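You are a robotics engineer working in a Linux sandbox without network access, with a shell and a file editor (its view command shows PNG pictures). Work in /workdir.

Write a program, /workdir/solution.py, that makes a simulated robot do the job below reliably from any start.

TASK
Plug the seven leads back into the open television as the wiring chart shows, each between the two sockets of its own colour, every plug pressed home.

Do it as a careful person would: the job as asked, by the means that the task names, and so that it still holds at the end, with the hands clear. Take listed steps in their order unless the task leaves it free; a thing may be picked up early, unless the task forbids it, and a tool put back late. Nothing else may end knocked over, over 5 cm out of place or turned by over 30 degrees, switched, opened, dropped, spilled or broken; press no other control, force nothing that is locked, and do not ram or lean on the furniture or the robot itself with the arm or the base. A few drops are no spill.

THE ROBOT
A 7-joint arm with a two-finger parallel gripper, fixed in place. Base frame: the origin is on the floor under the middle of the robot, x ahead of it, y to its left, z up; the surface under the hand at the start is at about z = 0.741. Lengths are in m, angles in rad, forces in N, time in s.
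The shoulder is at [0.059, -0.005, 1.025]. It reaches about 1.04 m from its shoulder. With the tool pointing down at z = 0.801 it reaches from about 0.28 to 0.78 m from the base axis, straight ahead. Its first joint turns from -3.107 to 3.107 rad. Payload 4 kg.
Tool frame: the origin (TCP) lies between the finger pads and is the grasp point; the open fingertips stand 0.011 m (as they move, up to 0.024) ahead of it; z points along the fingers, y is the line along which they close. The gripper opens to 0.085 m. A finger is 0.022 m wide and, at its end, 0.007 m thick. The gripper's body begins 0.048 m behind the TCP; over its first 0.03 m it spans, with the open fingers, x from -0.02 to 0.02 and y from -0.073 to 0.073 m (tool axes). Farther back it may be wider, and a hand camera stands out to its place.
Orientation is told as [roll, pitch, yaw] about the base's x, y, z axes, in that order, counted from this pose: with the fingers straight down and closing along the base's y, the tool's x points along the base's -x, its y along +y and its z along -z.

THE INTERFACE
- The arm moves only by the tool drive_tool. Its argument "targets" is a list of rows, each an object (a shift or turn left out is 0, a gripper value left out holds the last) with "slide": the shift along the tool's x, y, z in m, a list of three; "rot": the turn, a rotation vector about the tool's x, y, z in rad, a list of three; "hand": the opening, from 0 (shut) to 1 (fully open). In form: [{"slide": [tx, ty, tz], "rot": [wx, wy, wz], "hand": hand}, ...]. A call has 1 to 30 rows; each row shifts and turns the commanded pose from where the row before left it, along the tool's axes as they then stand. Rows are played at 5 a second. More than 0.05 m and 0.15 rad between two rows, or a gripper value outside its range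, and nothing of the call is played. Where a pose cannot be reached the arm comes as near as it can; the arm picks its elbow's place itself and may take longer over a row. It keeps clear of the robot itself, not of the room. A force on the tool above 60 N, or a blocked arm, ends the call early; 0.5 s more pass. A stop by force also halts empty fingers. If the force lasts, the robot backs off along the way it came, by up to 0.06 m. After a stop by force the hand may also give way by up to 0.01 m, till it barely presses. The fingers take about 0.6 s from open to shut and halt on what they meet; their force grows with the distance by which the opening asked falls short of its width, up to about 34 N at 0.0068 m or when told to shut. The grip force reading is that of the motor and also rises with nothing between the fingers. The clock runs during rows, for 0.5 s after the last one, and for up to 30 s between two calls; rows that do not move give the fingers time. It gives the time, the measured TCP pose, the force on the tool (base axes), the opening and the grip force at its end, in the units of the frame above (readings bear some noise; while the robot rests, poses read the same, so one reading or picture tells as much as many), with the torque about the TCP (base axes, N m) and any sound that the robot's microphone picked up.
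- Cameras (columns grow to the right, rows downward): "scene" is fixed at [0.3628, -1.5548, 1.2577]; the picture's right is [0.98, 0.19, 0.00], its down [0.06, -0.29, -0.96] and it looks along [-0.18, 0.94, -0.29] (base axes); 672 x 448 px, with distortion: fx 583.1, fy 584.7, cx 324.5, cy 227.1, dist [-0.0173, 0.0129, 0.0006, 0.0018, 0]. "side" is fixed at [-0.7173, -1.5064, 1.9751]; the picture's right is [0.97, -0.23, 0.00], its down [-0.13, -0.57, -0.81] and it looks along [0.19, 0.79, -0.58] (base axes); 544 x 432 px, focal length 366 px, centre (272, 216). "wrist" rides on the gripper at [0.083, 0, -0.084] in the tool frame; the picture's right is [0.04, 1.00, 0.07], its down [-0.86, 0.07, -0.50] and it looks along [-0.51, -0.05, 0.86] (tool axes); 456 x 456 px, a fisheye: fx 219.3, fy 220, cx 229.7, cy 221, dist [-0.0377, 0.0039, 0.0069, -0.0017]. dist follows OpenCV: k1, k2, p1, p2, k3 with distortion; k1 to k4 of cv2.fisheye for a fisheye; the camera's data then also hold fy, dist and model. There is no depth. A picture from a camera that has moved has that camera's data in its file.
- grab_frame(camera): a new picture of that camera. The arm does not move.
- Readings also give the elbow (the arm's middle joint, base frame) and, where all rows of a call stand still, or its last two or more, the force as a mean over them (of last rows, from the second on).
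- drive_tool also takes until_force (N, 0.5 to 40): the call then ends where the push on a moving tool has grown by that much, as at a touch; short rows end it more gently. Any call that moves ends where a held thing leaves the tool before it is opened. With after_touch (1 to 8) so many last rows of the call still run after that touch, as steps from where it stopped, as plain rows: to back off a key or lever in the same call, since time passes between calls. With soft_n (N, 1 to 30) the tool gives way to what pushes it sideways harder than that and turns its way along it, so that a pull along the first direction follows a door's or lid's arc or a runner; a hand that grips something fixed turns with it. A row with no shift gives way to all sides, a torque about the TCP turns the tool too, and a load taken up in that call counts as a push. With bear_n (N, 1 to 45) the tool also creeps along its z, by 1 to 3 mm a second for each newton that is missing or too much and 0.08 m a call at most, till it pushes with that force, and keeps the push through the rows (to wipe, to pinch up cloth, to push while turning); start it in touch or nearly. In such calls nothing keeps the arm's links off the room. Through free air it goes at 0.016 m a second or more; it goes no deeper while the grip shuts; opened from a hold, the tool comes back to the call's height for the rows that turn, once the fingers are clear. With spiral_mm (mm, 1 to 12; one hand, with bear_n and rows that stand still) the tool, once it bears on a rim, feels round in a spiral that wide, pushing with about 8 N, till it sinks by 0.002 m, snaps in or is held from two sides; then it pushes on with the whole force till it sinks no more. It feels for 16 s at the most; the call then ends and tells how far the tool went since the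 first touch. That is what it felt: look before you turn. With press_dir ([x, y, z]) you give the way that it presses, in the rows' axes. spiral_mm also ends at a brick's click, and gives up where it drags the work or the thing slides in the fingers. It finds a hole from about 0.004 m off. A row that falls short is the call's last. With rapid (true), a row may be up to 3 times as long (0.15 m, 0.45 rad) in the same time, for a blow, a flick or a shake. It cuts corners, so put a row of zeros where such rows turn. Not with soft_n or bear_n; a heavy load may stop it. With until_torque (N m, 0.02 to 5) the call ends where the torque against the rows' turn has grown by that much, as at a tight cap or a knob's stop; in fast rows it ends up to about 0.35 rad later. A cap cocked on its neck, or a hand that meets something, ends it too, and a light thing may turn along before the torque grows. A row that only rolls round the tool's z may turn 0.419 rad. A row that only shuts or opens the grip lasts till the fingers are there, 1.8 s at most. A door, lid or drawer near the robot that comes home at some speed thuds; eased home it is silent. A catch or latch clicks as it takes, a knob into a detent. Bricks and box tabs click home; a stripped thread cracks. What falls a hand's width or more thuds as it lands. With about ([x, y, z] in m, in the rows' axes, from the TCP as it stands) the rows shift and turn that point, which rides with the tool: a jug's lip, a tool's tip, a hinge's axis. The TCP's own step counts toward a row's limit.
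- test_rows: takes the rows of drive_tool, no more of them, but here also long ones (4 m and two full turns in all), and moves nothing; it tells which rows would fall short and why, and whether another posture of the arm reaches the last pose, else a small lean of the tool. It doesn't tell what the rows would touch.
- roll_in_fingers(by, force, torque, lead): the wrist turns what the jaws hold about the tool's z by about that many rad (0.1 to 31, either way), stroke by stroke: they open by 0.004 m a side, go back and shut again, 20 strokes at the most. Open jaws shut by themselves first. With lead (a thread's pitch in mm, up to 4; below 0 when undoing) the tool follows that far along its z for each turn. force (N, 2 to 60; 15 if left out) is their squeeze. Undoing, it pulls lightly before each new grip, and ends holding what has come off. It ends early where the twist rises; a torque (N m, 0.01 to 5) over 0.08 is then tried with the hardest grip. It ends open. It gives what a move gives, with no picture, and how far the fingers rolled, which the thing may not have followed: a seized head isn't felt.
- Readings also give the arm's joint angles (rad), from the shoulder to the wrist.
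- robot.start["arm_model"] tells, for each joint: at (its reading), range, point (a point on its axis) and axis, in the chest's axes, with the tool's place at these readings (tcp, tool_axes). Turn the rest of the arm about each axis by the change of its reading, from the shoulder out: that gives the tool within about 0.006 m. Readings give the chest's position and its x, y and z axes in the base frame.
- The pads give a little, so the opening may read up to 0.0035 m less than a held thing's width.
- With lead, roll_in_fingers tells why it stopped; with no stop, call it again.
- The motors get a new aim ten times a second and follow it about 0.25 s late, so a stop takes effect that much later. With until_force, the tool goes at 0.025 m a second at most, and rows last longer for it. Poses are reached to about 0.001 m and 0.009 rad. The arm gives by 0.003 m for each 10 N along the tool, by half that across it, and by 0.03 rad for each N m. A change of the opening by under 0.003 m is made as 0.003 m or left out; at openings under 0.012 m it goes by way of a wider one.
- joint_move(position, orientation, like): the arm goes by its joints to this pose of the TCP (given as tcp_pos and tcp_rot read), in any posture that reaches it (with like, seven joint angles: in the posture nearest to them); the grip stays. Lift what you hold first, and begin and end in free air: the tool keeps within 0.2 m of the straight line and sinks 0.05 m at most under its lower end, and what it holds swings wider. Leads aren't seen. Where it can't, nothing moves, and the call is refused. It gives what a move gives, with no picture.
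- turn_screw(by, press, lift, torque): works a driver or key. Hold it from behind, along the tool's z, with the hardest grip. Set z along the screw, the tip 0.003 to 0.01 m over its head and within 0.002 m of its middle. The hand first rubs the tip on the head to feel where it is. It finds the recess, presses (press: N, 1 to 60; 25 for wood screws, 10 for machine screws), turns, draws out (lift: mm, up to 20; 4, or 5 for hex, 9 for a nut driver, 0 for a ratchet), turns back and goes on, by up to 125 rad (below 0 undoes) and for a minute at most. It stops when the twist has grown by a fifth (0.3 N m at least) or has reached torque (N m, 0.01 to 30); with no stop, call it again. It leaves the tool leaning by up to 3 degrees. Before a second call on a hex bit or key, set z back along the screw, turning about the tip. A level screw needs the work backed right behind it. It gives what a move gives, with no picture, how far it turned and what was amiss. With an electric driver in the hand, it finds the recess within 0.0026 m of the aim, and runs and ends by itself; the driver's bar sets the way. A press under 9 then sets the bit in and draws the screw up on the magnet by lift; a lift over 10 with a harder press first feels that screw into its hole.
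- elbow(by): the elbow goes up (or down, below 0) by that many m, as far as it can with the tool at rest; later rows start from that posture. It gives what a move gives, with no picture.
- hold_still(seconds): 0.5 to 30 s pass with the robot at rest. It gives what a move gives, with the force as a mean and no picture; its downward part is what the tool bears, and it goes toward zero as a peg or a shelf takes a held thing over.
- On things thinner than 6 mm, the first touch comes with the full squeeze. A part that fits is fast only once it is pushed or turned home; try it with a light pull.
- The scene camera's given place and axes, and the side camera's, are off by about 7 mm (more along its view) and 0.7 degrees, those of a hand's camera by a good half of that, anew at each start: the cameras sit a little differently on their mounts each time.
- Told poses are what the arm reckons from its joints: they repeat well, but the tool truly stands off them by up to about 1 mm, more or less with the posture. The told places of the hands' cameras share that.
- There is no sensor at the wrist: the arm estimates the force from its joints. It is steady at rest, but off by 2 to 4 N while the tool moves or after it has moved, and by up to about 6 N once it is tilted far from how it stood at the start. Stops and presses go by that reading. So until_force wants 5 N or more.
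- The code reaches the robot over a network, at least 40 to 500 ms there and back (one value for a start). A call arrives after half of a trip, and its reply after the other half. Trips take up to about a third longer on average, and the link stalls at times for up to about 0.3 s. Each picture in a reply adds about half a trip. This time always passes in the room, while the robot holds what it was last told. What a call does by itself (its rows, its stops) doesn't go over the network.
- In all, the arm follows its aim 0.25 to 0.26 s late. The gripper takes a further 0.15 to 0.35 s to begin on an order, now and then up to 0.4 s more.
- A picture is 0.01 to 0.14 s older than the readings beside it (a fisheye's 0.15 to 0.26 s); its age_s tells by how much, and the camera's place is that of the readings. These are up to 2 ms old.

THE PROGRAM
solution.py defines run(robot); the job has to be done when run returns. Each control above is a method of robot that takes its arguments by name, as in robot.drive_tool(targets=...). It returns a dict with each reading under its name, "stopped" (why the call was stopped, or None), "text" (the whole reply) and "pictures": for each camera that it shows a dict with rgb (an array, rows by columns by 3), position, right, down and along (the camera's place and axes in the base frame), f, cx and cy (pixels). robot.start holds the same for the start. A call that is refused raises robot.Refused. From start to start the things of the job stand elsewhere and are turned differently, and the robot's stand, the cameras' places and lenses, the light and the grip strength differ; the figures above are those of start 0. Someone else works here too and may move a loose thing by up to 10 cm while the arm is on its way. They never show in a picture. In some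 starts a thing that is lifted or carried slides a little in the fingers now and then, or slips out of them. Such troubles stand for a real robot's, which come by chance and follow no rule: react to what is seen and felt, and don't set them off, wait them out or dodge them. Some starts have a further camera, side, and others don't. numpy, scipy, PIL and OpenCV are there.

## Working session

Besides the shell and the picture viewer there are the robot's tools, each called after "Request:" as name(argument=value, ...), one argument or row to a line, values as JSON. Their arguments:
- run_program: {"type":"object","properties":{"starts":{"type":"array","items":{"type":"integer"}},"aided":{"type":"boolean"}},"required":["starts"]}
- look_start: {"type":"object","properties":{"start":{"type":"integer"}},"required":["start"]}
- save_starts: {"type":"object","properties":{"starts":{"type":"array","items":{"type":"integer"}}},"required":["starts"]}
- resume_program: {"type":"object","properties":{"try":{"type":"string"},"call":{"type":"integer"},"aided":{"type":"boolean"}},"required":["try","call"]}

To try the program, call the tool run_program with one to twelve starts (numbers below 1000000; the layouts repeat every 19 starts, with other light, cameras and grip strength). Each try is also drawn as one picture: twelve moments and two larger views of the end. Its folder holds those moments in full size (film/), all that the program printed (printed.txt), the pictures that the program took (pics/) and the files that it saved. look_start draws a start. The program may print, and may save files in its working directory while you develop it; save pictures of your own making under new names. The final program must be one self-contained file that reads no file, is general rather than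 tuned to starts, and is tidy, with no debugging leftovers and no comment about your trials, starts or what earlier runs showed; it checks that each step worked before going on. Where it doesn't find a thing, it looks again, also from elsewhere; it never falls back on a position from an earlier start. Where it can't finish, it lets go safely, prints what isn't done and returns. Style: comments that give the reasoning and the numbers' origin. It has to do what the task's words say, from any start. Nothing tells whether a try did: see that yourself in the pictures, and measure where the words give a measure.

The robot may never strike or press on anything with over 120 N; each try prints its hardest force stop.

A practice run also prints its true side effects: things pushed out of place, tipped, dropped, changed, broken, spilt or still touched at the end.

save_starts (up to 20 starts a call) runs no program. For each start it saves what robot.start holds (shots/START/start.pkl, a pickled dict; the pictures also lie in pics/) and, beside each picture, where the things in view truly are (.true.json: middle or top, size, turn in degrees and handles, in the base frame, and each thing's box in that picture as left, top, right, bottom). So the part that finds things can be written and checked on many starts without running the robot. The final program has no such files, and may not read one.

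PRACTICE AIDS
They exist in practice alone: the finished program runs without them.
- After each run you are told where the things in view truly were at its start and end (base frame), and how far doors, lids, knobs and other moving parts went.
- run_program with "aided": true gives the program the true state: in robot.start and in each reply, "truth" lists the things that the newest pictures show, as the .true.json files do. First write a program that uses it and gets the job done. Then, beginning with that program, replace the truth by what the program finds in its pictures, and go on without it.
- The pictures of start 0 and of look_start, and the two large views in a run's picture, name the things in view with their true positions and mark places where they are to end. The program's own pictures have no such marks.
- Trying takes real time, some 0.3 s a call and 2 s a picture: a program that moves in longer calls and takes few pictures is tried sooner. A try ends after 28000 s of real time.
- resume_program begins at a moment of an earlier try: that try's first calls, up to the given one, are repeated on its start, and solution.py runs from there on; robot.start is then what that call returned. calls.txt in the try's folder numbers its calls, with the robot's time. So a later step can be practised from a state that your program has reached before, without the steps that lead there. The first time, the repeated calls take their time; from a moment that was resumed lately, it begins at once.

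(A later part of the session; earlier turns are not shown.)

```bash
cd /workdir && cat src/p6_job.py src/wrap.py build.py
```

```text
# ---------------------------------------------------------------------------
# The job
# ---------------------------------------------------------------------------

# Socket tops over the floor, to a centimetre: the told bench height and the television's.
NOMINAL_HEIGHT = 0.741 - BENCH_Z
# Below this merit a fit is not taken for a plug; above the second it surely is one.
LEAST_MERIT, SURE_MERIT = 0.15, 0.5


def viewpoint(target, distance, yaw, pitch):
    """The hand's pose that has a target a little above the picture's middle, clear of the pads."""
    R = tool_axes((0, pitch, yaw))
    return Pose(target - R @ (np.array([0.083, 0, -0.084]) + distance * np.array([-0.2, 0, 0.98])), R)


# A plug's way to the pose 'home': in a socket or, with no socket, on the ground. 'lying' is where
# the lead's other plug will then lie, if it is free.
Plan = collections.namedtuple('Plan', 'cost grasp socket home lying route')


def path_of(plan):
    """All the hand's way, from over the plug to its place and up again."""
    tool, end = plan.grasp.tool, plan.home * plan.grasp.held.inverse()
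    route = sum(plan.route(tool, plan.grasp.held, plan.home), [])
    return [tool.shifted(0.06 * UP), tool] + route + [end, end.shifted(0.04 * UP)]


class Lead:
    def __init__(self, name, sockets, paint):
        self.name, self.sockets, self.paint = name, sockets, paint
        self.seated = []        # the sockets that hold its plugs
        self.loose = []         # the poses of its other plugs, as far as they are known
        self.misses = 0         # how often it was taken in hand without a plug going in


class Job:
    def __init__(self, robot):
        self.robot, self.arm = robot, Arm(robot)
        self.room, self.leads, self.lookouts = None, [], []
        self.random = np.random.default_rng(0)

    # Looking

    def look(self):
        view = self.arm.look()
        view.blank_chart(self.room.chart)
        return view

    def look_from(self, poses):
        return [self.look() for pose in poses if self.arm.get_ready([pose], self.room)]

    def survey(self):
        """Finds the television, the chart and the leads, and calibrates the camera on the way."""
        arm, start = self.arm, self.robot.start
        views = [View(start['pictures']['wrist'], arm.pose, arm.opening, arm.mount)]
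        high, R = NOMINAL_HEIGHT + 0.28, tool_axes((0, 0.2, np.pi))
        arm.follow([arm.pose.shifted(max(high - arm.pose.p[2], 0) * UP)])
        arm.grip(0.034)
        arm.state = self.robot.joint_move(position=[0.44, -0.08, high],
                                          orientation=tool_rpy(R).tolist(), like=NEUTRAL)
        for x, y in ((0.46, -0.08), (0.46, 0.1), (0.46, -0.26), (0.36, 0.3), (0.36, -0.45)):
            arm.follow([Pose((x, y, high), R)])
            views.append(arm.look())
            tv = find_tv(views, NOMINAL_HEIGHT)
            if tv is not None:
                break
        else:
            raise Setback('the television is not to be seen')
        # Until the chart is found, it is taken to stand right behind the television.
        self.room = Room(tv, tv * Pose((0.15, 0, BENCH_Z), turn((0, -CHART_SLOPE, 0))))
        yaw, near = azimuth(tv.p), []
        for y, distance, quarters, pitch in (
                (0, 0.33, 2, 0.3), (-0.1, 0.27, 3, 0.4), (0.1, 0.27, 3, -0.1), (0.1, 0.27, 2, 0.6),
                (-0.1, 0.27, 2, 0.6), (-0.1, 0.27, 1, -0.1), (0.1, 0.27, 1, 0.4)):
            pose = viewpoint(tv.out((0, y, 0)), distance, yaw + quarters * np.pi / 2, pitch)
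            if arm.get_ready([self.room.raised(pose)], self.room):
                near.append(arm.look())
        fit = calibrate(near, tv)
        if fit is None:
            raise Setback('the sockets are not to be made out')
        tv, arm.mount = fit
        wiring = socket_colours(near, tv)
        self.room = Room(tv, find_chart(views + near, tv, wiring) or self.room.chart)
        tints = {name: colour for name, (_, colour) in wiring.items()}
        bench = bench_tint(near, tv)
        self.leads = [Lead(name, pair, Paint(name, tints, bench)) for name, (pair, _) in wiring.items()]
        # From the middle outward, so that no lead has to be laid out across a finished one.
        self.leads.sort(key=lambda lead: abs(SOCKETS[lead.sockets, 1].mean()))
        self.lookouts = [(view, tv) for view in near]
        DBGS('scene', tv=tv, chart=self.room.chart, mount=arm.mount, wiring=wiring, bench=bench)
        for view in near:
            view.blank_chart(self.room.chart)
        views = near + self.bench_views()
        for lead in self.leads:
            self.spot(lead, views)

    def bench_views(self):
        tv = self.room.tv
        places = [tv.out((x, y, BENCH_Z))
                  for x, y in ((0.15, 0.36), (-0.08, 0.36), (-0.08, -0.34), (0.15, -0.34))]
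        return self.look_from([self.room.raised(viewpoint(place, 0.3, azimuth(place) + np.pi, 0.35))
                               for place in places])

    def plugs_in(self, views, lead, around, reach, count):
        """Up to 'count' of the lead's loose plugs that the views show near a place, surest first."""
        tv = self.room.tv
        seated = list(tv.out(SOCKETS[lead.seated] + BODY_HALF[0] * UP))
        places = [place for place in plug_candidates(views, lead.paint, tv, around, reach, seated)
                  if all(np.linalg.norm(place - anchor) < CORD_LENGTH + 0.03 for anchor in seated)]
        found = []
        for place in places[:8]:
            merit, plug = fit_plug(views, lead.paint, tv, place)
            others = [*tv.out(SOCKETS - 0.005 * UP), *seated, *(other.p for _, other in found)]
            if merit > LEAST_MERIT and np.linalg.norm(others - plug.p, axis=1).min() > 0.012:
                found.append((merit, plug))
            if sum(merit > SURE_MERIT for merit, _ in found) >= count:
                break
        return [self.at_rest(plug) for _, plug in sorted(found, key=lambda f: -f[0])[:count]]

    def spot(self, lead, views):
        lead.loose = self.plugs_in(views, lead, self.room.tv.out((0.08, 0, 0)), (0.35, 0.65),
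                                   2 - len(lead.seated))

    def at_rest(self, plug):
        """Evens out the noise of a fit where the plug plainly lies flat on the bench."""
        local = self.room.tv.inverse() * plug
        height = BENCH_Z + BODY_HALF[2]
        if abs(local.R[2, 2]) > np.cos(0.12) and local.p[2] < height + 1.5 * MM:
            local = Pose((*local.p[:2], height), turn(azimuth(local.R[:, 0]) * UP))
        return self.room.tv * local

    def tv_views(self, count):
        """Pictures from the first so many places that the television was surveyed from."""
        return self.look_from([self.room.tv * tv.inverse() * view.tool
                               for view, tv in self.lookouts[:count]])

    def follow_tv(self):
        """Checks from above that the television, which lies loose, is where it was."""
        for _ in range(3):
            views = self.tv_views(1)
            shift = views and tv_shift(*self.lookouts[0], views[0], self.room.tv)
            DBG('   tv shift', shift and shift.p * 1e3, shift and rotvec(shift.R)[2])
            # The arm's own reckoning is off by up to a millimetre.
            if not shift or np.abs(shift.out(SOCKETS) - SOCKETS).max() < 1.5 * MM:
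                break
            self.room.tv = self.room.tv * shift

    def close_views(self, plug):
        """Pictures of a plug from three sides, as low as the hand may go."""
        room, choices = self.room, []
        for yaw in azimuth(plug.p) + np.array([np.pi, 2.1, -2.1, 1.0, -1.0]):
            poses = []
            # The fingers stay beside the plug, where they do not hide it.
            for shift in ((-0.04, 0.1, 0), (-0.15, 0, 0), (-0.04, -0.1, 0)):
                R = tool_axes((0, 0, yaw))
                pose = eased(Pose(plug.p + R @ shift + 0.07 * UP, R))
                while room.air_under(pose.out(room.hull)).min() < 0.04 or room.brushing([pose, pose]):
                    pose = pose.shifted(0.01 * UP)
                if room.passable([pose, pose]) and len(self.arm.kinematics.postures(pose)) > 5:
                    poses.append(pose)
            choices.append((sum(0.4 + plug.p[2] - pose.p[2] for pose in poses) - 0.02 * len(choices), poses))
        return self.look_from(max(choices, key=lambda choice: choice[0])[1])

    def inspect(self, lead, plug):
        """Finds a plug, and its neighbours, anew from close by, since they may have been moved."""
        views = self.close_views(plug)
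        for other in self.leads:
            for near in [q for q in other.loose if q is plug or q.gap(plug)[0] < 0.07]:
                other.loose.remove(near)
                found = self.plugs_in(views, other, near.p, (0.11, 0.11), 1) if views else []
                DBGS('inspect', name=other.name, n=len(views), guess=near, found=found, seated=list(other.seated))
                DBG('   seen', other.name, len(views), [(self.room.tv.into(q.p) * 1e3).round(1) for q in [near] + found], [DBGypr(self.room.tv.inverse() * q) for q in found], [DBGT(other.name, q) for q in found])
                other.loose += found
                if near is plug:
                    seen = found
        if not seen:
            lead.loose = []
            raise Setback('its plug is not where it was expected')
        return seen[0]

    def check_sockets(self):
        """Looks whether a plug has come out again: its socket's slot then shows."""
        views = self.tv_views(len(self.lookouts))
        slots = collections.Counter(k for view in views for k, _ in sight_slots(view, self.room.tv, 1.5 * MM))
        DBGS('check', n=len(views), seated=[k for lead in self.leads for k in lead.seated])
        DBG('slots', dict(slots))

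    # Planning

    def furnish(self, without=()):
        self.room.furnish([k for lead in self.leads for k in lead.seated],
                          [plug for lead in self.leads for plug in lead.loose if plug not in without],
                          [lead.sockets for lead in self.leads if len(lead.seated) == 2])

    def routes(self, lead, cost, grasp, socket, home, lying):
        """The plans that bring a grasped plug to a pose, one for each way of turning."""
        tool, end = grasp.tool, home * grasp.held.inverse()
        for yaw in both_ways(azimuth(upright(end.R)[:, 0]) - azimuth(upright(tool.R)[:, 0])):
            plan = Plan(cost + grasp.cost + 0.2 * abs(yaw), grasp, socket, home, lying, None)
            if not lead.seated:
                others = [other.p for other in lead.loose if other is not grasp.plug]
                trail = others[0] if others else (tool * grasp.held).out((-CORD_LENGTH / 2, 0, 0))
                # The free plug lands 45 mm too far out and is then drawn into line by its cord.
                yield plan._replace(route=functools.partial(
                    free_route, room=self.room, trail=trail, landing=lying.out((0.045, 0, 0)), yaw=yaw))
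                continue
            anchor = self.room.tv.out(SOCKETS[lead.seated[0]])
            for orbit in both_ways(azimuth(home.p - anchor) - azimuth(tool.p - anchor)):
                # An arch swung round by an angle is twisted by twice that, less the plug's turn.
                twist = ((2 * orbit - yaw) / 4) ** 2 + 3 * max(abs(orbit) - np.pi, 0)
                yield plan._replace(cost=plan.cost + twist, route=functools.partial(
                    tethered_route, anchor=anchor, orbit=orbit, yaw=yaw))

    def to_sockets(self, lead, ways):
        for socket, other in (lead.sockets, lead.sockets[::-1]):
            if socket not in lead.seated:
                cost, lying = (0, None) if lead.seated else drapes(socket, other, self.room)[0]
                for grasp, flip in itertools.product(ways, (0, 1)):
                    yield from self.routes(lead, cost, grasp, socket, seat(self.room.tv, socket, flip), lying)

    def to_ground(self, lead, ways):
        """Plans that lay a plug where it is easy to take: a detour, priced above all sound plans."""
        room = self.room
        for grasp in ways:
            places = drapes(lead.seated[0], sum(lead.sockets) - lead.seated[0], room) if lead.seated \
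                else berths(grasp.tool.p, room)
            for cost, place in places[:5]:
                spin = turn((azimuth(place.R[:, 0]) - azimuth(grasp.plug.R[:, 0])) * UP)
                home = Pose(place.p, spin @ grasp.plug.R)
                pads, rest = room.hand_clearance(home * grasp.held.inverse(), grasp.width + 0.01)
                air = min(pads, rest - 0.003, room.air_under(home.out(PLUG_HULL)).min())
                home = home.shifted(np.clip(0.002 - air, 0, 0.03) * UP)
                lying = None if lead.seated else place.nudged([-CORD_LENGTH - 0.028, 0, 0, 0, 0, np.pi])
                useless = 4.0 * (home.gap(grasp.plug)[0] < 0.02)
                yield from self.routes(lead, 12 + cost + useless, grasp, None, home, lying)

    def choose(self, lead, plans, margin_of):
        """The cheapest plan that the hand has room for and the arm can follow, or None."""
        room, best = self.room, None
        # What has failed is not simply done again: each miss blurs the costs some more.
        blur = collections.defaultdict(lambda: self.random.uniform(0, min(lead.misses, 4)))
        plans = [plan._replace(cost=plan.cost + blur[id(plan.grasp)] + blur[plan.home.out((1, 1, 1)).tobytes()])
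                 for plan in plans]
        for plan in sorted(plans, key=lambda plan: plan.cost):
            if best and plan.cost > best.cost:
                break
            path = path_of(plan)
            if room.hand_clearance(path[-2], plan.grasp.width + 0.01)[1] < 0.003 or not room.passable(path):
                continue
            cost = plan.cost + 2 * room.brushing(path)
            if best is None or cost < best.cost:
                margin = margin_of(path)
                cost += 15 * max(0.2 - margin, 0)
                if margin > 0.03 and (best is None or cost < best.cost):
                    best = plan._replace(cost=cost)
                    DBG('    option', cost, 'margin', margin, 'brush', room.brushing(path))
        DBGP(best, room.tv)
        return best

    def plan(self, lead):
        firm, rough = [], []
        for plug in lead.loose:
            self.furnish([plug])
            firm += grasps(plug, self.room)
            rough += hauls(plug, self.room)
        self.furnish(lead.loose)
        plan = self.choose(lead, [*self.to_sockets(lead, firm), *self.to_ground(lead, rough)],
                           lambda path: max([-1] + [m for m, _ in self.arm.postures_for(path, self.room)]))
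        if plan is None:
            raise Setback('there is no way to take its plug')
        return plan

    # Handling

    def take(self, lead, plan):
        """Lowers the open hand round a plug and closes it. Returns the plug's pose in the hand."""
        arm, room, grasp = self.arm, self.room, plan.grasp
        arm.grip(grasp.opening)
        if not arm.get_ready(path_of(plan), room):
            raise Setback('the arm did not get over its plug')
        # The hand's back may press on the cord and shift the plug, so it is watched on the way.
        plug, tool = grasp.plug, grasp.tool
        for height in (0.02, 0, 0, 0):
            arm.follow([tool.shifted(height * UP)], 0.3, 8)
            misfit, seen = track_plug(self.look(), lead.paint, room.tv, plug)
            DBG('   near', height, misfit, (seen.p - plug.p) * 1e3, DBGypr(room.tv.inverse() * seen), bool(arm.state['stopped']), (arm.pose.p - tool.p) * 1e3, DBGT(lead.name, seen))
            DBGS('near', name=lead.name, guess=plug, plug=seen, h=height, seated=list(lead.seated))
            if misfit > 0.7:
                raise Setback('its plug went out of sight')
            plug = seen
            spin = turn(rotvec(plug.R @ grasp.plug.R.T) * UP)
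            tool = Pose(plug.p + spin @ (grasp.tool.p - grasp.plug.p), spin @ grasp.tool.R)
            tool.p[2] = grasp.tool.p[2]
            if height:
                arm.follow([tool.shifted(height * UP)], 0.3)
            elif np.all(np.array(arm.pose.gap(tool)) < (2 * MM, 0.12)):
                break
        held = arm.pose.inverse() * plug
        arm.grip(0)
        DBG('   width', arm.opening, 'wanted', grasp.width, arm.force)
        if arm.opening < CORD_RADIUS:
            raise Setback('the fingers closed on nothing')
        return held

    def settle_grip(self, lead, grasp, held):
        """Makes sure that the pads lie flat on the plug, and looks how it sits between them."""
        if abs(self.arm.opening - grasp.width) > MM:
            DBGS('badgrip', name=lead.name, view=self.look() and 0)
            self.arm.drive([{}] * 10)
            DBG('   width now', self.arm.opening)
        if abs(self.arm.opening - grasp.width) > 1.5 * MM:
            raise Setback('the pads did not close flat on its plug')
        return self.check_held(lead, grasp, squared_up(held, np.argmax(np.abs(grasp.held.R[1]))), 0)

    def check_held(self, lead, grasp, held, noise):
        """The plug's pose in the hand, looked at anew, as it may have slid."""
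        if abs(self.arm.opening - grasp.width) > 2.5 * MM:
            raise Setback('its plug slipped in the fingers')
        view = self.arm.look()
        misfit, seen = fit_held(view, lead.paint, held)
        DBG('   held', misfit, held.into(seen.p) * 1e3, np.degrees(rotvec(held.R.T @ seen.R)), self.arm.opening, DBGT(lead.name, self.arm.pose * seen))
        DBGS('held', name=lead.name, guess=held, seen=seen)
        return squared_up(seen, np.argmax(np.abs(held.R[1]))) if held.gap(seen)[0] > noise else held

    def carry(self, plan, held):
        arm = self.arm
        for path, guard in zip(plan.route(arm.pose, held, plan.home), (15, None, 15)):
            if path and not arm.follow(path, 0.4, guard):
                DBG('   carry stop', arm.state['stopped'], arm.force, arm.opening, arm.joints)
                raise Setback('the lead was held back or lost on the way')

    def feel(self, top, down):
        """Sets the plug down with about 7 N (the arm gives 3 mm). Returns how far it got past 'top'."""
        self.arm.follow([top.shifted(-0.003 * down), top.shifted(0.003 * down)], 0.07)
        reached = self.arm.pose.p - top.p
        return reached

    def push(self, down):
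        """Pushes harder, 4 N at a time, until the plug snaps in, starts to pivot or 40 N are reached."""
        arm, start = self.arm, self.arm.pose
        # The arm gives more along the tool than across it, so the load is built up at a slant.
        slanted = unit(down + 0.55 * (start.R[:, 2] @ down) * start.R[:, 2])
        force = arm.force + 7 * down
        for way in [slanted] * 3 + [down] * 12:
            moved = arm.drive([{'slide': (0.002 * way @ start.R).tolist()}])
            load = (force - arm.force) @ down
            DBG('    push', (arm.pose.p - start.p) @ self.room.tv.R * 1e3, (arm.force - force) @ self.room.tv.R, arm.snapped)
            if not moved or load > (14 if arm.snapped else 40) \
                    or np.linalg.norm(np.cross(arm.pose.p - start.p, down)) > 2.5 * MM:
                break
        arm.drive([{'slide': (-0.45 * MM * max(load, 0) * slanted @ start.R).tolist()}])

    def press_home(self, plan, held):
        """Feels for the slot and presses the held plug in until it snaps.

        The first millimetre of a slot is free, so the tip is in it when it gets that much deeper
        than beside it. It is lifted between tries: dragged about, a plug pivots in the fingers.
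        """
        arm, home, down = self.arm, plan.home, plan.home.R[:, 0]
        arm.snapped = False
        top = (home * held.inverse()).shifted(-TIP_LENGTH * down)
        DBGS('press', top=top, home=home, held=held, socket=plan.socket)
        beside = 0.006 * home.R[:, 2]
        if not arm.follow([top.shifted(beside - 0.007 * down)], 0.3, 10):
            raise Setback('something is in the way over its socket')
        for _ in range(3):
            depth = self.feel(top.shifted(beside), down) @ down
            top = top.shifted(depth * down)
            DBG('   level', depth * 1e3, arm.force)
            if depth < 1.8 * MM:
                break
        else:
            raise Setback('its socket is not to be felt')
        # The aim is least sure in the direction of the lean, which the camera looks along.
        pads = unit(top.R[:, 1] - (top.R[:, 1] @ down) * down)
        grid = plane_grid(7 * MM, 5 * MM, 0.25 * MM)
        chance = np.exp(-np.hypot(grid[..., 0] / 1.2, grid[..., 1] / 0.7) / MM)
        offsets = grid @ np.array([np.cross(pads, down), pads, down])
        pushes = 0
        for _ in range(18):
            aim = top.shifted(offsets.reshape(-1, 3)[cv2.blur(chance, (9, 9)).argmax()])
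            arm.follow([arm.pose.shifted(-0.008 * down), aim.shifted(-0.007 * down)], 0.1)
            depth = self.feel(aim, down) @ down
            tried = arm.pose.shifted(-depth * down)
            DBG('   feel', (tried.p - top.p) @ self.room.tv.R * 1e3, depth * 1e3, arm.force)
            if depth > 0.75 * MM:
                self.push(down)
                sunk = (arm.pose.p - top.p) @ down
                DBG('   pushed', (arm.pose.p - top.p) @ self.room.tv.R * 1e3, arm.snapped, arm.force)
                DBGS('pushed', pose=arm.pose, snapped=arm.snapped, top=top)
                if not arm.snapped and sunk > 4 * MM:
                    # Half way in it stands by itself, and a fresh grip takes out any wedging.
                    arm.grip(plan.grasp.width + 0.008)
                    arm.follow([tried.shifted(0.002 * down)], 0.1)
                    arm.grip(0)
                    arm.follow([arm.pose.shifted(0.003 * down)], 0.1)
                    self.push(down)
                    DBG('   pushed again', (arm.pose.p - top.p) @ self.room.tv.R * 1e3, arm.snapped, arm.opening)
                pushes += 1
                if arm.snapped or pushes == 2 or sunk > 4 * MM:
                    break
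            else:
                top = top.shifted(0.3 * depth * down)
            chance /= 1 + (1.4 * MM / (np.linalg.norm(top.p + offsets - tried.p, axis=-1) + 0.2 * MM)) ** 6
        if not arm.snapped:
            raise Setback('its plug did not snap in')

    def set_down(self, lead, grasp, held):
        """Lays a plug that cannot go on where it is easy to take again, or else where it is."""
        arm, room = self.arm, self.room
        if arm.opening < CORD_RADIUS:
            return
        plan = self.choose(lead, self.to_ground(lead, [grasp._replace(tool=arm.pose, held=held)]),
                           lambda path: arm.margin_from_here(path[2:], room))
        if plan is None or not arm.follow(path_of(plan)[2:-1], 0.4, 15):
            air = min(room.hand_clearance(arm.pose, arm.opening)) - 0.015
            arm.follow([arm.pose.shifted(-max(air, 0) * UP)], 0.4, 8)
        else:
            lead.loose = [plug for plug in (plan.home, plan.lying) if plug]

    def let_go(self):
        """Opens the fingers and draws the hand up, out of the cords."""
        arm = self.arm
        arm.grip(max(arm.opening, 0.012) + 0.01)
        free = arm.follow([arm.pose.shifted(0.04 * UP)], 0.5, 8)
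        free &= arm.follow([arm.pose.toward(self.room.above(arm.pose), 0.5)], 0.5, 10)
        DBG('   withdrew', free, arm.force)
        arm.rise(self.room)

    def plug_one(self, lead):
        """Takes one loose plug of a lead to its socket."""
        self.furnish()
        self.follow_tv()
        if not lead.loose:
            self.spot(lead, self.tv_views(5) + self.bench_views())
        if not lead.loose:
            raise Setback('its plug is not to be seen')
        inspected, plug = [], lead.loose[0] if len(lead.loose) == 1 else self.plan(lead).grasp.plug
        while plug not in inspected:
            inspected.append(self.inspect(lead, plug))
            plan = self.plan(lead)
            plug = plan.grasp.plug
        try:
            held = self.take(lead, plan)
            lead.loose = []
            try:
                if plan.socket is None:
                    self.carry(plan, held)
                    self.arm.follow([plan.home * held.inverse()], 0.3, 6)
                    lead.loose.append(plan.home)
                    lead.misses += 1
                else:
                    held = self.settle_grip(lead, plan.grasp, held)
                    self.carry(plan, held)
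                    held = self.check_held(lead, plan.grasp, held, 1.5 * MM)
                    self.press_home(plan, held)
                    lead.seated.append(plan.socket)
                    lead.misses = 0
            except Setback:
                self.set_down(lead, plan.grasp, held)
                raise
            lead.loose += [plan.lying] if plan.lying else []
        finally:
            self.let_go()

    def wire(self):
        for _ in range(2):
            for lead in self.leads:
                for _ in range(5):
                    if len(lead.seated) == 2:
                        break
                    DBG('==', lead.name, len(lead.seated), 't', self.arm.state['time_s'], DBGN())
                    try:
                        self.plug_one(lead)
                    except Setback as setback:
                        print(f'{lead.name} lead: {setback}')
                        lead.misses += 1
            self.furnish()
            self.check_sockets()
            if all(len(lead.seated) == 2 for lead in self.leads):
                break


def run(robot):
    job = Job(robot)
    job.survey()
    job.wire()
    print('seated', {lead.name: len(lead.seated) for lead in job.leads})

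import pickle, time, traceback
_LOG = {'pics': [], 'events': [], 'calls': []}
_LAST = {}
def _plain(x):
    if isinstance(x, Pose): return ('Pose', x.p, x.R)
    if isinstance(x, (list, tuple)): return [_plain(y) for y in x]
    if isinstance(x, dict): return {k: _plain(v) for k, v in x.items()}
    return x
def DBGS(tag, **k):
    _LOG['events'].append(dict(tag=tag, pic=len(_LOG['pics']) - 1, call=len(_LOG['calls']), **_plain(k)))
def DBGN():
    return f"pic {len(_LOG['pics'])} call {len(_LOG['calls'])} real {time.time() - _LAST['t0']:.0f} cpu {time.process_time():.0f}"
def DBGypr(P):
    a = Rotation.from_matrix(P.R).as_euler('ZYX', degrees=True); a[2] = (a[2] + 45) % 180 - 45
    return np.round(a).astype(int)
def DBGP(p, tv):
    if p is None: return print('   plan none')
    g = p.grasp; k = p.route.keywords; end = p.home * g.held.inverse()
    DBG('   plan', p.cost, 'plug', (tv.into(g.plug.p)[:2] * 1e3).round().astype(int), 'GROUND' if p.socket is None else 'socket', (tv.into(p.home.p)[:2] * 1e3).round().astype(int), 'w', round(g.width * 1e3), 'slant', round(np.degrees(np.arctan2(g.held.R[0, 0], g.held.R[2, 0]))), 'g', g.cost, 'lean', (-end.R[:, 2] @ tv.R)[:2].round(1), 'lying', p.lying and (tv.into(p.lying.p)[:2] * 1e3).round().astype(int), 'yaw', k['yaw'], 'orbit', k.get('orbit'))
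    DBGS('plan', plug=g.plug, tool=g.tool, held=g.held, home=p.home, socket=p.socket, lying=p.lying, width=g.width)
def DBGT(name, pose):
    T = [t for t in _LAST.get('truth') or [] if t['name'] == name + ' plug']
    if not T: return ''
    c = pose.out((0.004, 0, 0)); t = min(T, key=lambda t: np.linalg.norm(t['centre'] - c))
    return f"TRUE-est {np.round((t['centre'] - c) @ pose.R * 1e3, 1)} tilt {t.get('tilt')}"
class _Spy:
    def __init__(s, r):
        s.r = r; s.start = r.start; s.Refused = r.Refused; s.state = r.start
    def __getattr__(s, n):
        def f(**k):
            _LOG['calls'].append([n, {a: (len(b) if a == 'targets' else b) for a, b in k.items()}])
            out = getattr(s.r, n)(**k)
            if 'tcp_pos' in out: s.state = out
            _LOG['calls'][-1].append({a: b for a, b in out.items() if a not in ('pictures', 'truth', 'text', 'chest axes', 'chest position')})
            if n == 'grab_frame':
                _LAST['truth'] = out.get('truth')
                _LOG['pics'].append(dict(pictures={c: {a: b for a, b in p.items() if a != 'rgb'} for c, p in out['pictures'].items()}, call=len(_LOG['calls']), truth=out.get('truth'), state={a: s.state[a] for a in ('tcp_pos', 'tcp_rot', 'grip_width', 'joint angles', 'time_s')}))
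            return out
        return f
_run = run
def run(robot):
    _LAST['t0'] = time.time()
    _LOG['start'] = {k: v for k, v in robot.start.items() if k != 'pictures'}
    try:
        _run(_Spy(robot))
    except Exception:
        print(traceback.format_exc())
    print('END', DBGN())
    pickle.dump(_LOG, open('log.pkl', 'wb'))
    print(' ' * 2500 + '.')
"""build.py dev|final [wrapper]: joins src/p*.py into core.py (with DBG) and solution.py"""
import sys,glob,re,ast
src=''.join(open(f).read() for f in sorted(glob.glob('/workdir/src/p*.py')))
DBG='''
def DBG(*a):
    with np.printoptions(precision=2,suppress=True,linewidth=200):
        print(*[round(float(x),4 if abs(x)<0.1 else 2) if isinstance(x,(float,np.floating)) else x for x in a])
'''
open('/workdir/core.py','w').write(src+DBG+open('/workdir/src/wrap.py').read())
if len(sys.argv)>1 and sys.argv[1]=='dev':
    open('/workdir/solution.py','w').write(src+DBG+''.join(open('/workdir/src/'+w).read() for w in ['wrap.py']+sys.argv[2:]))
if len(sys.argv)>1 and sys.argv[1]=='final':
    kill=set()
    for n in ast.walk(ast.parse(src)):
        if isinstance(n,ast.Expr) and isinstance(n.value,ast.Call) and getattr(n.value.func,'id','').startswith('DBG'):
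            kill|=set(range(n.lineno-1,n.end_lineno))
    out=''.join(l for i,l in enumerate(src.splitlines(True)) if i not in kill)
    ast.parse(out); open('/workdir/solution.py','w').write(out.rstrip()+'\n')
```

```bash
cd /workdir && cat d.py ed.py t18.py t20.py t21.py t16.py; ls runs | tail -20
```

```text
from core import *
import pickle,sys,time,os
from mont import mont
np.set_printoptions(precision=4,suppress=True,linewidth=200)
def loadv(run,m=np.zeros(6)):
    L=pickle.load(open(run+'/log.pkl','rb')); vs=[]
    for d in L:
        if 'wrist' not in d['pictures']: vs.append(None); continue
        v=View(d['pictures']['wrist'],Pose(d['state']['tcp_pos'],tool_axes(d['state']['tcp_rot'])),d['state']['grip_width'],m); v.truth=d.get('truth'); vs.append(v)
    return vs
def u8(a): return np.clip(a,0,255).astype(np.uint8).copy()
def overlay(v,pose,paint,half=55,sc=1.5,place=None):
    c=CloseUp(v,pose.p if place is None else place,paint); im=cv2.resize(u8(c.sharp[100-half:100+half,100-half:100+half,:3]),None,fx=sc,fy=sc,interpolation=cv2.INTER_CUBIC)
    for mid,h in ((0,BODY_HALF),(TIP_MIDDLE,paint.tip_half)):
        q=(c.project(pose.p[None],pose.R[None],mid+CORNERS*h)[0]-(100-half)+0.5)*sc-0.5
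        eye=pose.into(c.eye)-mid; vis=((eye[FACE_AXES]*FACE_SIDES-h[FACE_AXES])>0).any(1)
        for (i,j),w in zip(EDGES,vis):
            if w: cv2.line(im,(q[i]*16).astype(int),(q[j]*16).astype(int),(255,0,255),1,cv2.LINE_AA,4)
    return im
def ypr(P):
    a=Rotation.from_matrix(P.R).as_euler('ZYX',degrees=True); a[2]=(a[2]+45)%180-45; return np.round(a,1)
def scene(s):
    p,R,m,cp,cR,col=pickle.load(open('v/scenes.pkl','rb'))[s]; vs=loadv(f'runs/007_start{s}',m); tv=Pose(p,R)
    for v in vs: v.blank_chart(Pose(cp,cR))
    b=bench_tint(vs,tv); P={n:Paint(n,{k:c[1] for k,c in col.items()},b) for n in COLOURS}
    return tv,m,Pose(cp,cR),col,P,vs
import glob
def unp(x):
    if isinstance(x,(tuple,list)) and len(x)==3 and isinstance(x[0],str) and x[0]=='Pose': return Pose(x[1],x[2])
    if isinstance(x,(list,tuple)): return [unp(y) for y in x]
    if isinstance(x,dict): return {k:unp(v) for k,v in x.items()}
    return x
class Run:
    def __init__(s,name):
        s.name=name; s.dir='runs/'+name; s.L=pickle.load(open(s.dir+'/log.pkl','rb')); s.ev=[unp(e) for e in s.L['events']]
        s.files=sorted(glob.glob(s.dir+'/pics/*_wrist.png'),key=lambda f:int(os.path.basename(f).split('_')[0]))[1:]
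        e=s.ev[0]; s.tv,s.chart,s.mount,s.wiring,s.bench=e['tv'],e['chart'],e['mount'],e['wiring'],e['bench']; s.P={}
    def paint(s,n):
        if n not in s.P: s.P[n]=Paint(n,{k:c[1] for k,c in s.wiring.items()},s.bench)
        return s.P[n]
    def rgb(s,i): return cv2.imread(s.files[i])[...,::-1]
    def view(s,i):
        d=s.L['pics'][i]; v=View(dict(d['pictures']['wrist'],rgb=s.rgb(i)),Pose(d['state']['tcp_pos'],tool_axes(d['state']['tcp_rot'])),d['state']['grip_width'],s.mount)
        v.truth=d['truth']; return v
    def truth(s,i,name,pose):
        T=[t for t in s.L['pics'][i]['truth'] or [] if t['name']==name+' plug']
        return min(T,key=lambda t:np.linalg.norm(t['centre']-pose.p)) if T else None
    def events(s,tag): return [e for e in s.ev if e['tag']==tag]
def lab(im,t):
    im=u8(im); cv2.putText(im,t,(2,12),cv2.FONT_HERSHEY_SIMPLEX,0.45,(255,255,255),1,cv2.LINE_AA); return im
class FakeRobot:
    Refused=Exception
    def __init__(s,start): s.start=start
def job_at(r,pic):
    """Job state as of a picture number, from the events."""
    job=Job(FakeRobot(r.L['start'])); job.arm.mount=r.mount; job.room=Room(r.tv,r.chart)
    job.arm.state=dict(r.L['start'],**r.L['pics'][pic]['state'])
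    job.leads=[Lead(n,list(p),None) for n,(p,_) in r.wiring.items()]; L={l.name:l for l in job.leads}
    for e in r.ev:
        if e['pic']>pic: break
        if e['tag']=='press': sock=e['socket']
        if e['tag']=='pushed' and e['snapped']:
            l=[l for l in job.leads if sock in l.sockets][0]; l.seated=list(set(l.seated+[sock])); l.loose=[]
        if e['tag']=='inspect': L[e['name']].seated=list(e['seated']); L[e['name']].loose=list(e['found'])
        if e['tag']=='state':
            job.room.tv=e['tv']
            for n,(se,lo,mi) in e['leads'].items(): L[n].seated,L[n].loose,L[n].misses=list(se),list(lo),mi
    return job,L
def why(job,lead):
    firm,rough=[],[]
    for plug in lead.loose:
        job.furnish([plug]); firm+=grasps(plug,job.room); rough+=hauls(plug,job.room)
        print(' plug',plug.p,(job.room.tv.into(plug.p)*1e3).round(),DBGypr(job.room.tv.inverse()*plug))
    job.furnish(lead.loose); room=job.room
    print(' firm',[(round(g.cost,1),round(g.width*1e3),round(np.degrees(np.arctan2(g.held.R[0,0],g.held.R[2,0])))) for g in firm],'rough',[(round(g.cost,1),round(g.width*1e3)) for g in rough])
    for tag,plans in (('S',job.to_sockets(lead,firm)),('G',job.to_ground(lead,rough))):
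        c=collections.Counter()
        for p in plans:
            path=path_of(p)
            if room.hand_clearance(path[-2],p.grasp.width+0.01)[1]<0.003: c['endclear']+=1
            elif not room.passable(path): c['chart']+=1
            elif not job.arm.postures_for(path[:2],room): c['reach grasp']+=1
            elif max([-1]+[m for m,_ in job.arm.postures_for(path,room)])<=0.03: c['arm']+=1
            else: c['ok']+=1
        print(' ',tag,dict(c))
def sub(path, old, new):
    path='/workdir/src/'+{'1':'p1_model','2':'p2_scene','3':'p3_plugs','4':'p4_arm','5':'p5_plan','6':'p6_job'}.get(str(path),path)+'.py'
    s=open(path).read(); assert s.count(old)==1,(path,old,s.count(old)); open(path,'w').write(s.replace(old,new))
def cut(path, a, b, new):
    path='/workdir/src/'+{'1':'p1_model','2':'p2_scene','3':'p3_plugs','4':'p4_arm','5':'p5_plan','6':'p6_job'}.get(str(path),path)+'.py'
    s=open(path).read(); i=s.index(a); j=s.index(b,i+1) if b else len(s); open(path,'w').write(s[:i]+new+s[j:])
from d import *
import core
# all inspections / spots without result
for s in eval(sys.argv[2]):
    r=Run(f'{sys.argv[1]}_start{s}')
    for e in r.events('inspect'):
        t=r.truth(e['pic'],e['name'],e['found'][0] if e['found'] else e['guess'])
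        if not e['found']: print(s,e['pic'],e['n'],e['name'],'none; guess',(r.tv.into(e['guess'].p)*1e3).round(),'true',t and (r.tv.into(t['centre'])*1e3).round(),t and t.get('tilt'))
        elif t:
            q=e['found'][0]; d=t['centre']-q.out((0.004,0,0)); dt=t.get('tilt',0)-np.degrees(np.arccos(-q.R[2,0]))
            if 0.1>np.linalg.norm(d)>0.0022 or (abs(dt)>5 and np.linalg.norm(d)<0.1): print(s,e['pic'],e['n'],e['name'],'off',(d*1e3).round(1),round(dt),(r.tv.into(q.p)*1e3).round(1))
    print(s,'tv tilt',(r.tv.R[:2,2]*1e3).round(1),'bench by tv',round(r.tv.p[2]+BENCH_Z,4),'true',np.mean([t['centre'][2] for t in r.L['start']['truth'] if 'plug' in t['name']]).round(4)-0.006)
from d import *
ims=[]
for s,pics,n,pl,k in [(0,range(53,56),'red',(20,238,-27),6),(3,range(29,32),'green',(-5,-235,-29),5),(3,range(42,44),'green',(-1,-234,-28),5),(6,range(20,23),'green',(-34,-239,-30),5)]:
    r=Run(f'011_start{s}'); vs=[r.view(i) for i in pics]; P=r.paint(n); place=r.tv.out(np.array(pl)*MM)
    c=plug_candidates(vs,P,r.tv,place,(0.04,0.04),[]); m,q=fit_plug(vs,P,oddness(r.tv,place,r.tv.out(SOCKETS[[k]])),c[0] if c else place); print(s,n,len(c),round(m,2),(r.tv.into(q.p)*1e3).round(),DBGypr(r.tv.inverse()*q))
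    vs=(vs*2)[:3]
    for v in vs: ims.append(overlay(v,q,P,50,2,place))
mont(ims,6,'v/m.png',1)
from d import *
for s,pics,n,pl,a in [(0,range(53,56),'red',None,(80,61,20)),(3,range(29,31),'green',None,(-75,42,0)),(3,range(29,32),'green',None,(-75,42,0)),(3,range(42,44),'green',None,(-70,44,0))]:
    r=Run(f'011_start{s}'); vs=[r.view(i) for i in pics]; P=r.paint(n)
    t=r.truth(pics[0],n,Pose(r.tv.out((0,0.24 if n=='red' else -0.24,0)),np.eye(3))); R=r.tv.R@Rotation.from_euler('ZYX',a,degrees=True).as_matrix()
    q=Pose(t['centre']-R[:,0]*0.002,R); cl=close_ups(vs,q.p,P)
    c=plug_candidates(vs,P,r.tv,q.p,(0.04,0.04),[]); print('cand',((c-q.p)*1e3).round())
    sc,q1=outline_fit(cl,P,r.tv,q.p,q); print(n,sc,(r.tv.into(q1.p)*1e3).round(),DBGypr(r.tv.inverse()*q1))
    m,q2=sketch_fit(cl,P,[q],np.eye(3),[0.01]*3+[1.]*3); m,q2=sketch_fit(cl,P,[q2],np.eye(3),[0.01]*3+[1.]*3); print('   sk',m,plug_score(cl,P,q2.p[None],q2.R[None],False),(r.tv.into(q2.p)*1e3).round(),DBGypr(r.tv.inverse()*q2))
from d import *
for s,pic,n in eval(sys.argv[2]):
    r=Run(f'{sys.argv[1]}_start{s}'); job,L=job_at(r,pic); print(s,pic,n); why(job,L[n])
007_start2
007_start3
007_start4
007_start5
007_start6
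007_start7
008_start0
008_start2
008_start3
008_start6
009_start0
010_start0
011_start0
011_start1
011_start2
011_start3
011_start4
011_start5
011_start6
011_start7
```

View /workdir/start0/pics/000_wrist.png

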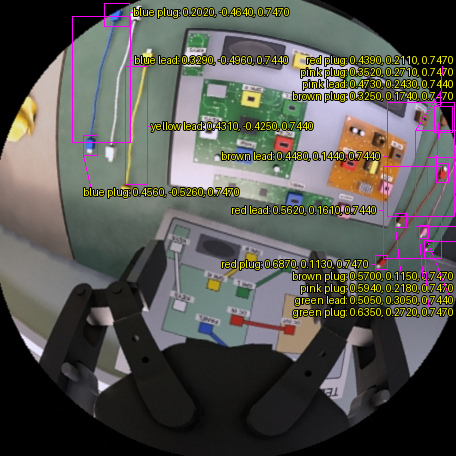

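```bash
cd /workdir && export OMP_NUM_THREADS=1 OPENBLAS_NUM_THREADS=1 && python3 build.py && python3 t20.py
```

```text
   fit 3 0.62 0.46 [479.54  96.97 760.37]
0 red 1 0.16 [ 26. 229. -22.] [71  9 85]
   fit 3 0.61 0.56 [ 515.48 -185.76  745.91]
3 green 2 0.04 [  -3. -230.  -27.] [-75  22  81]
   fit 2 0.63 0.47 [ 513.49 -182.53  744.29]
3 green 2 0.15 [  -4. -226.  -29.] [-63  46  87]
   fit 3 0.71 0.43 [ 338.91 -326.78  744.73]
6 green 3 0.28 [ -34. -239.  -31.] [-68  21  -5]
```

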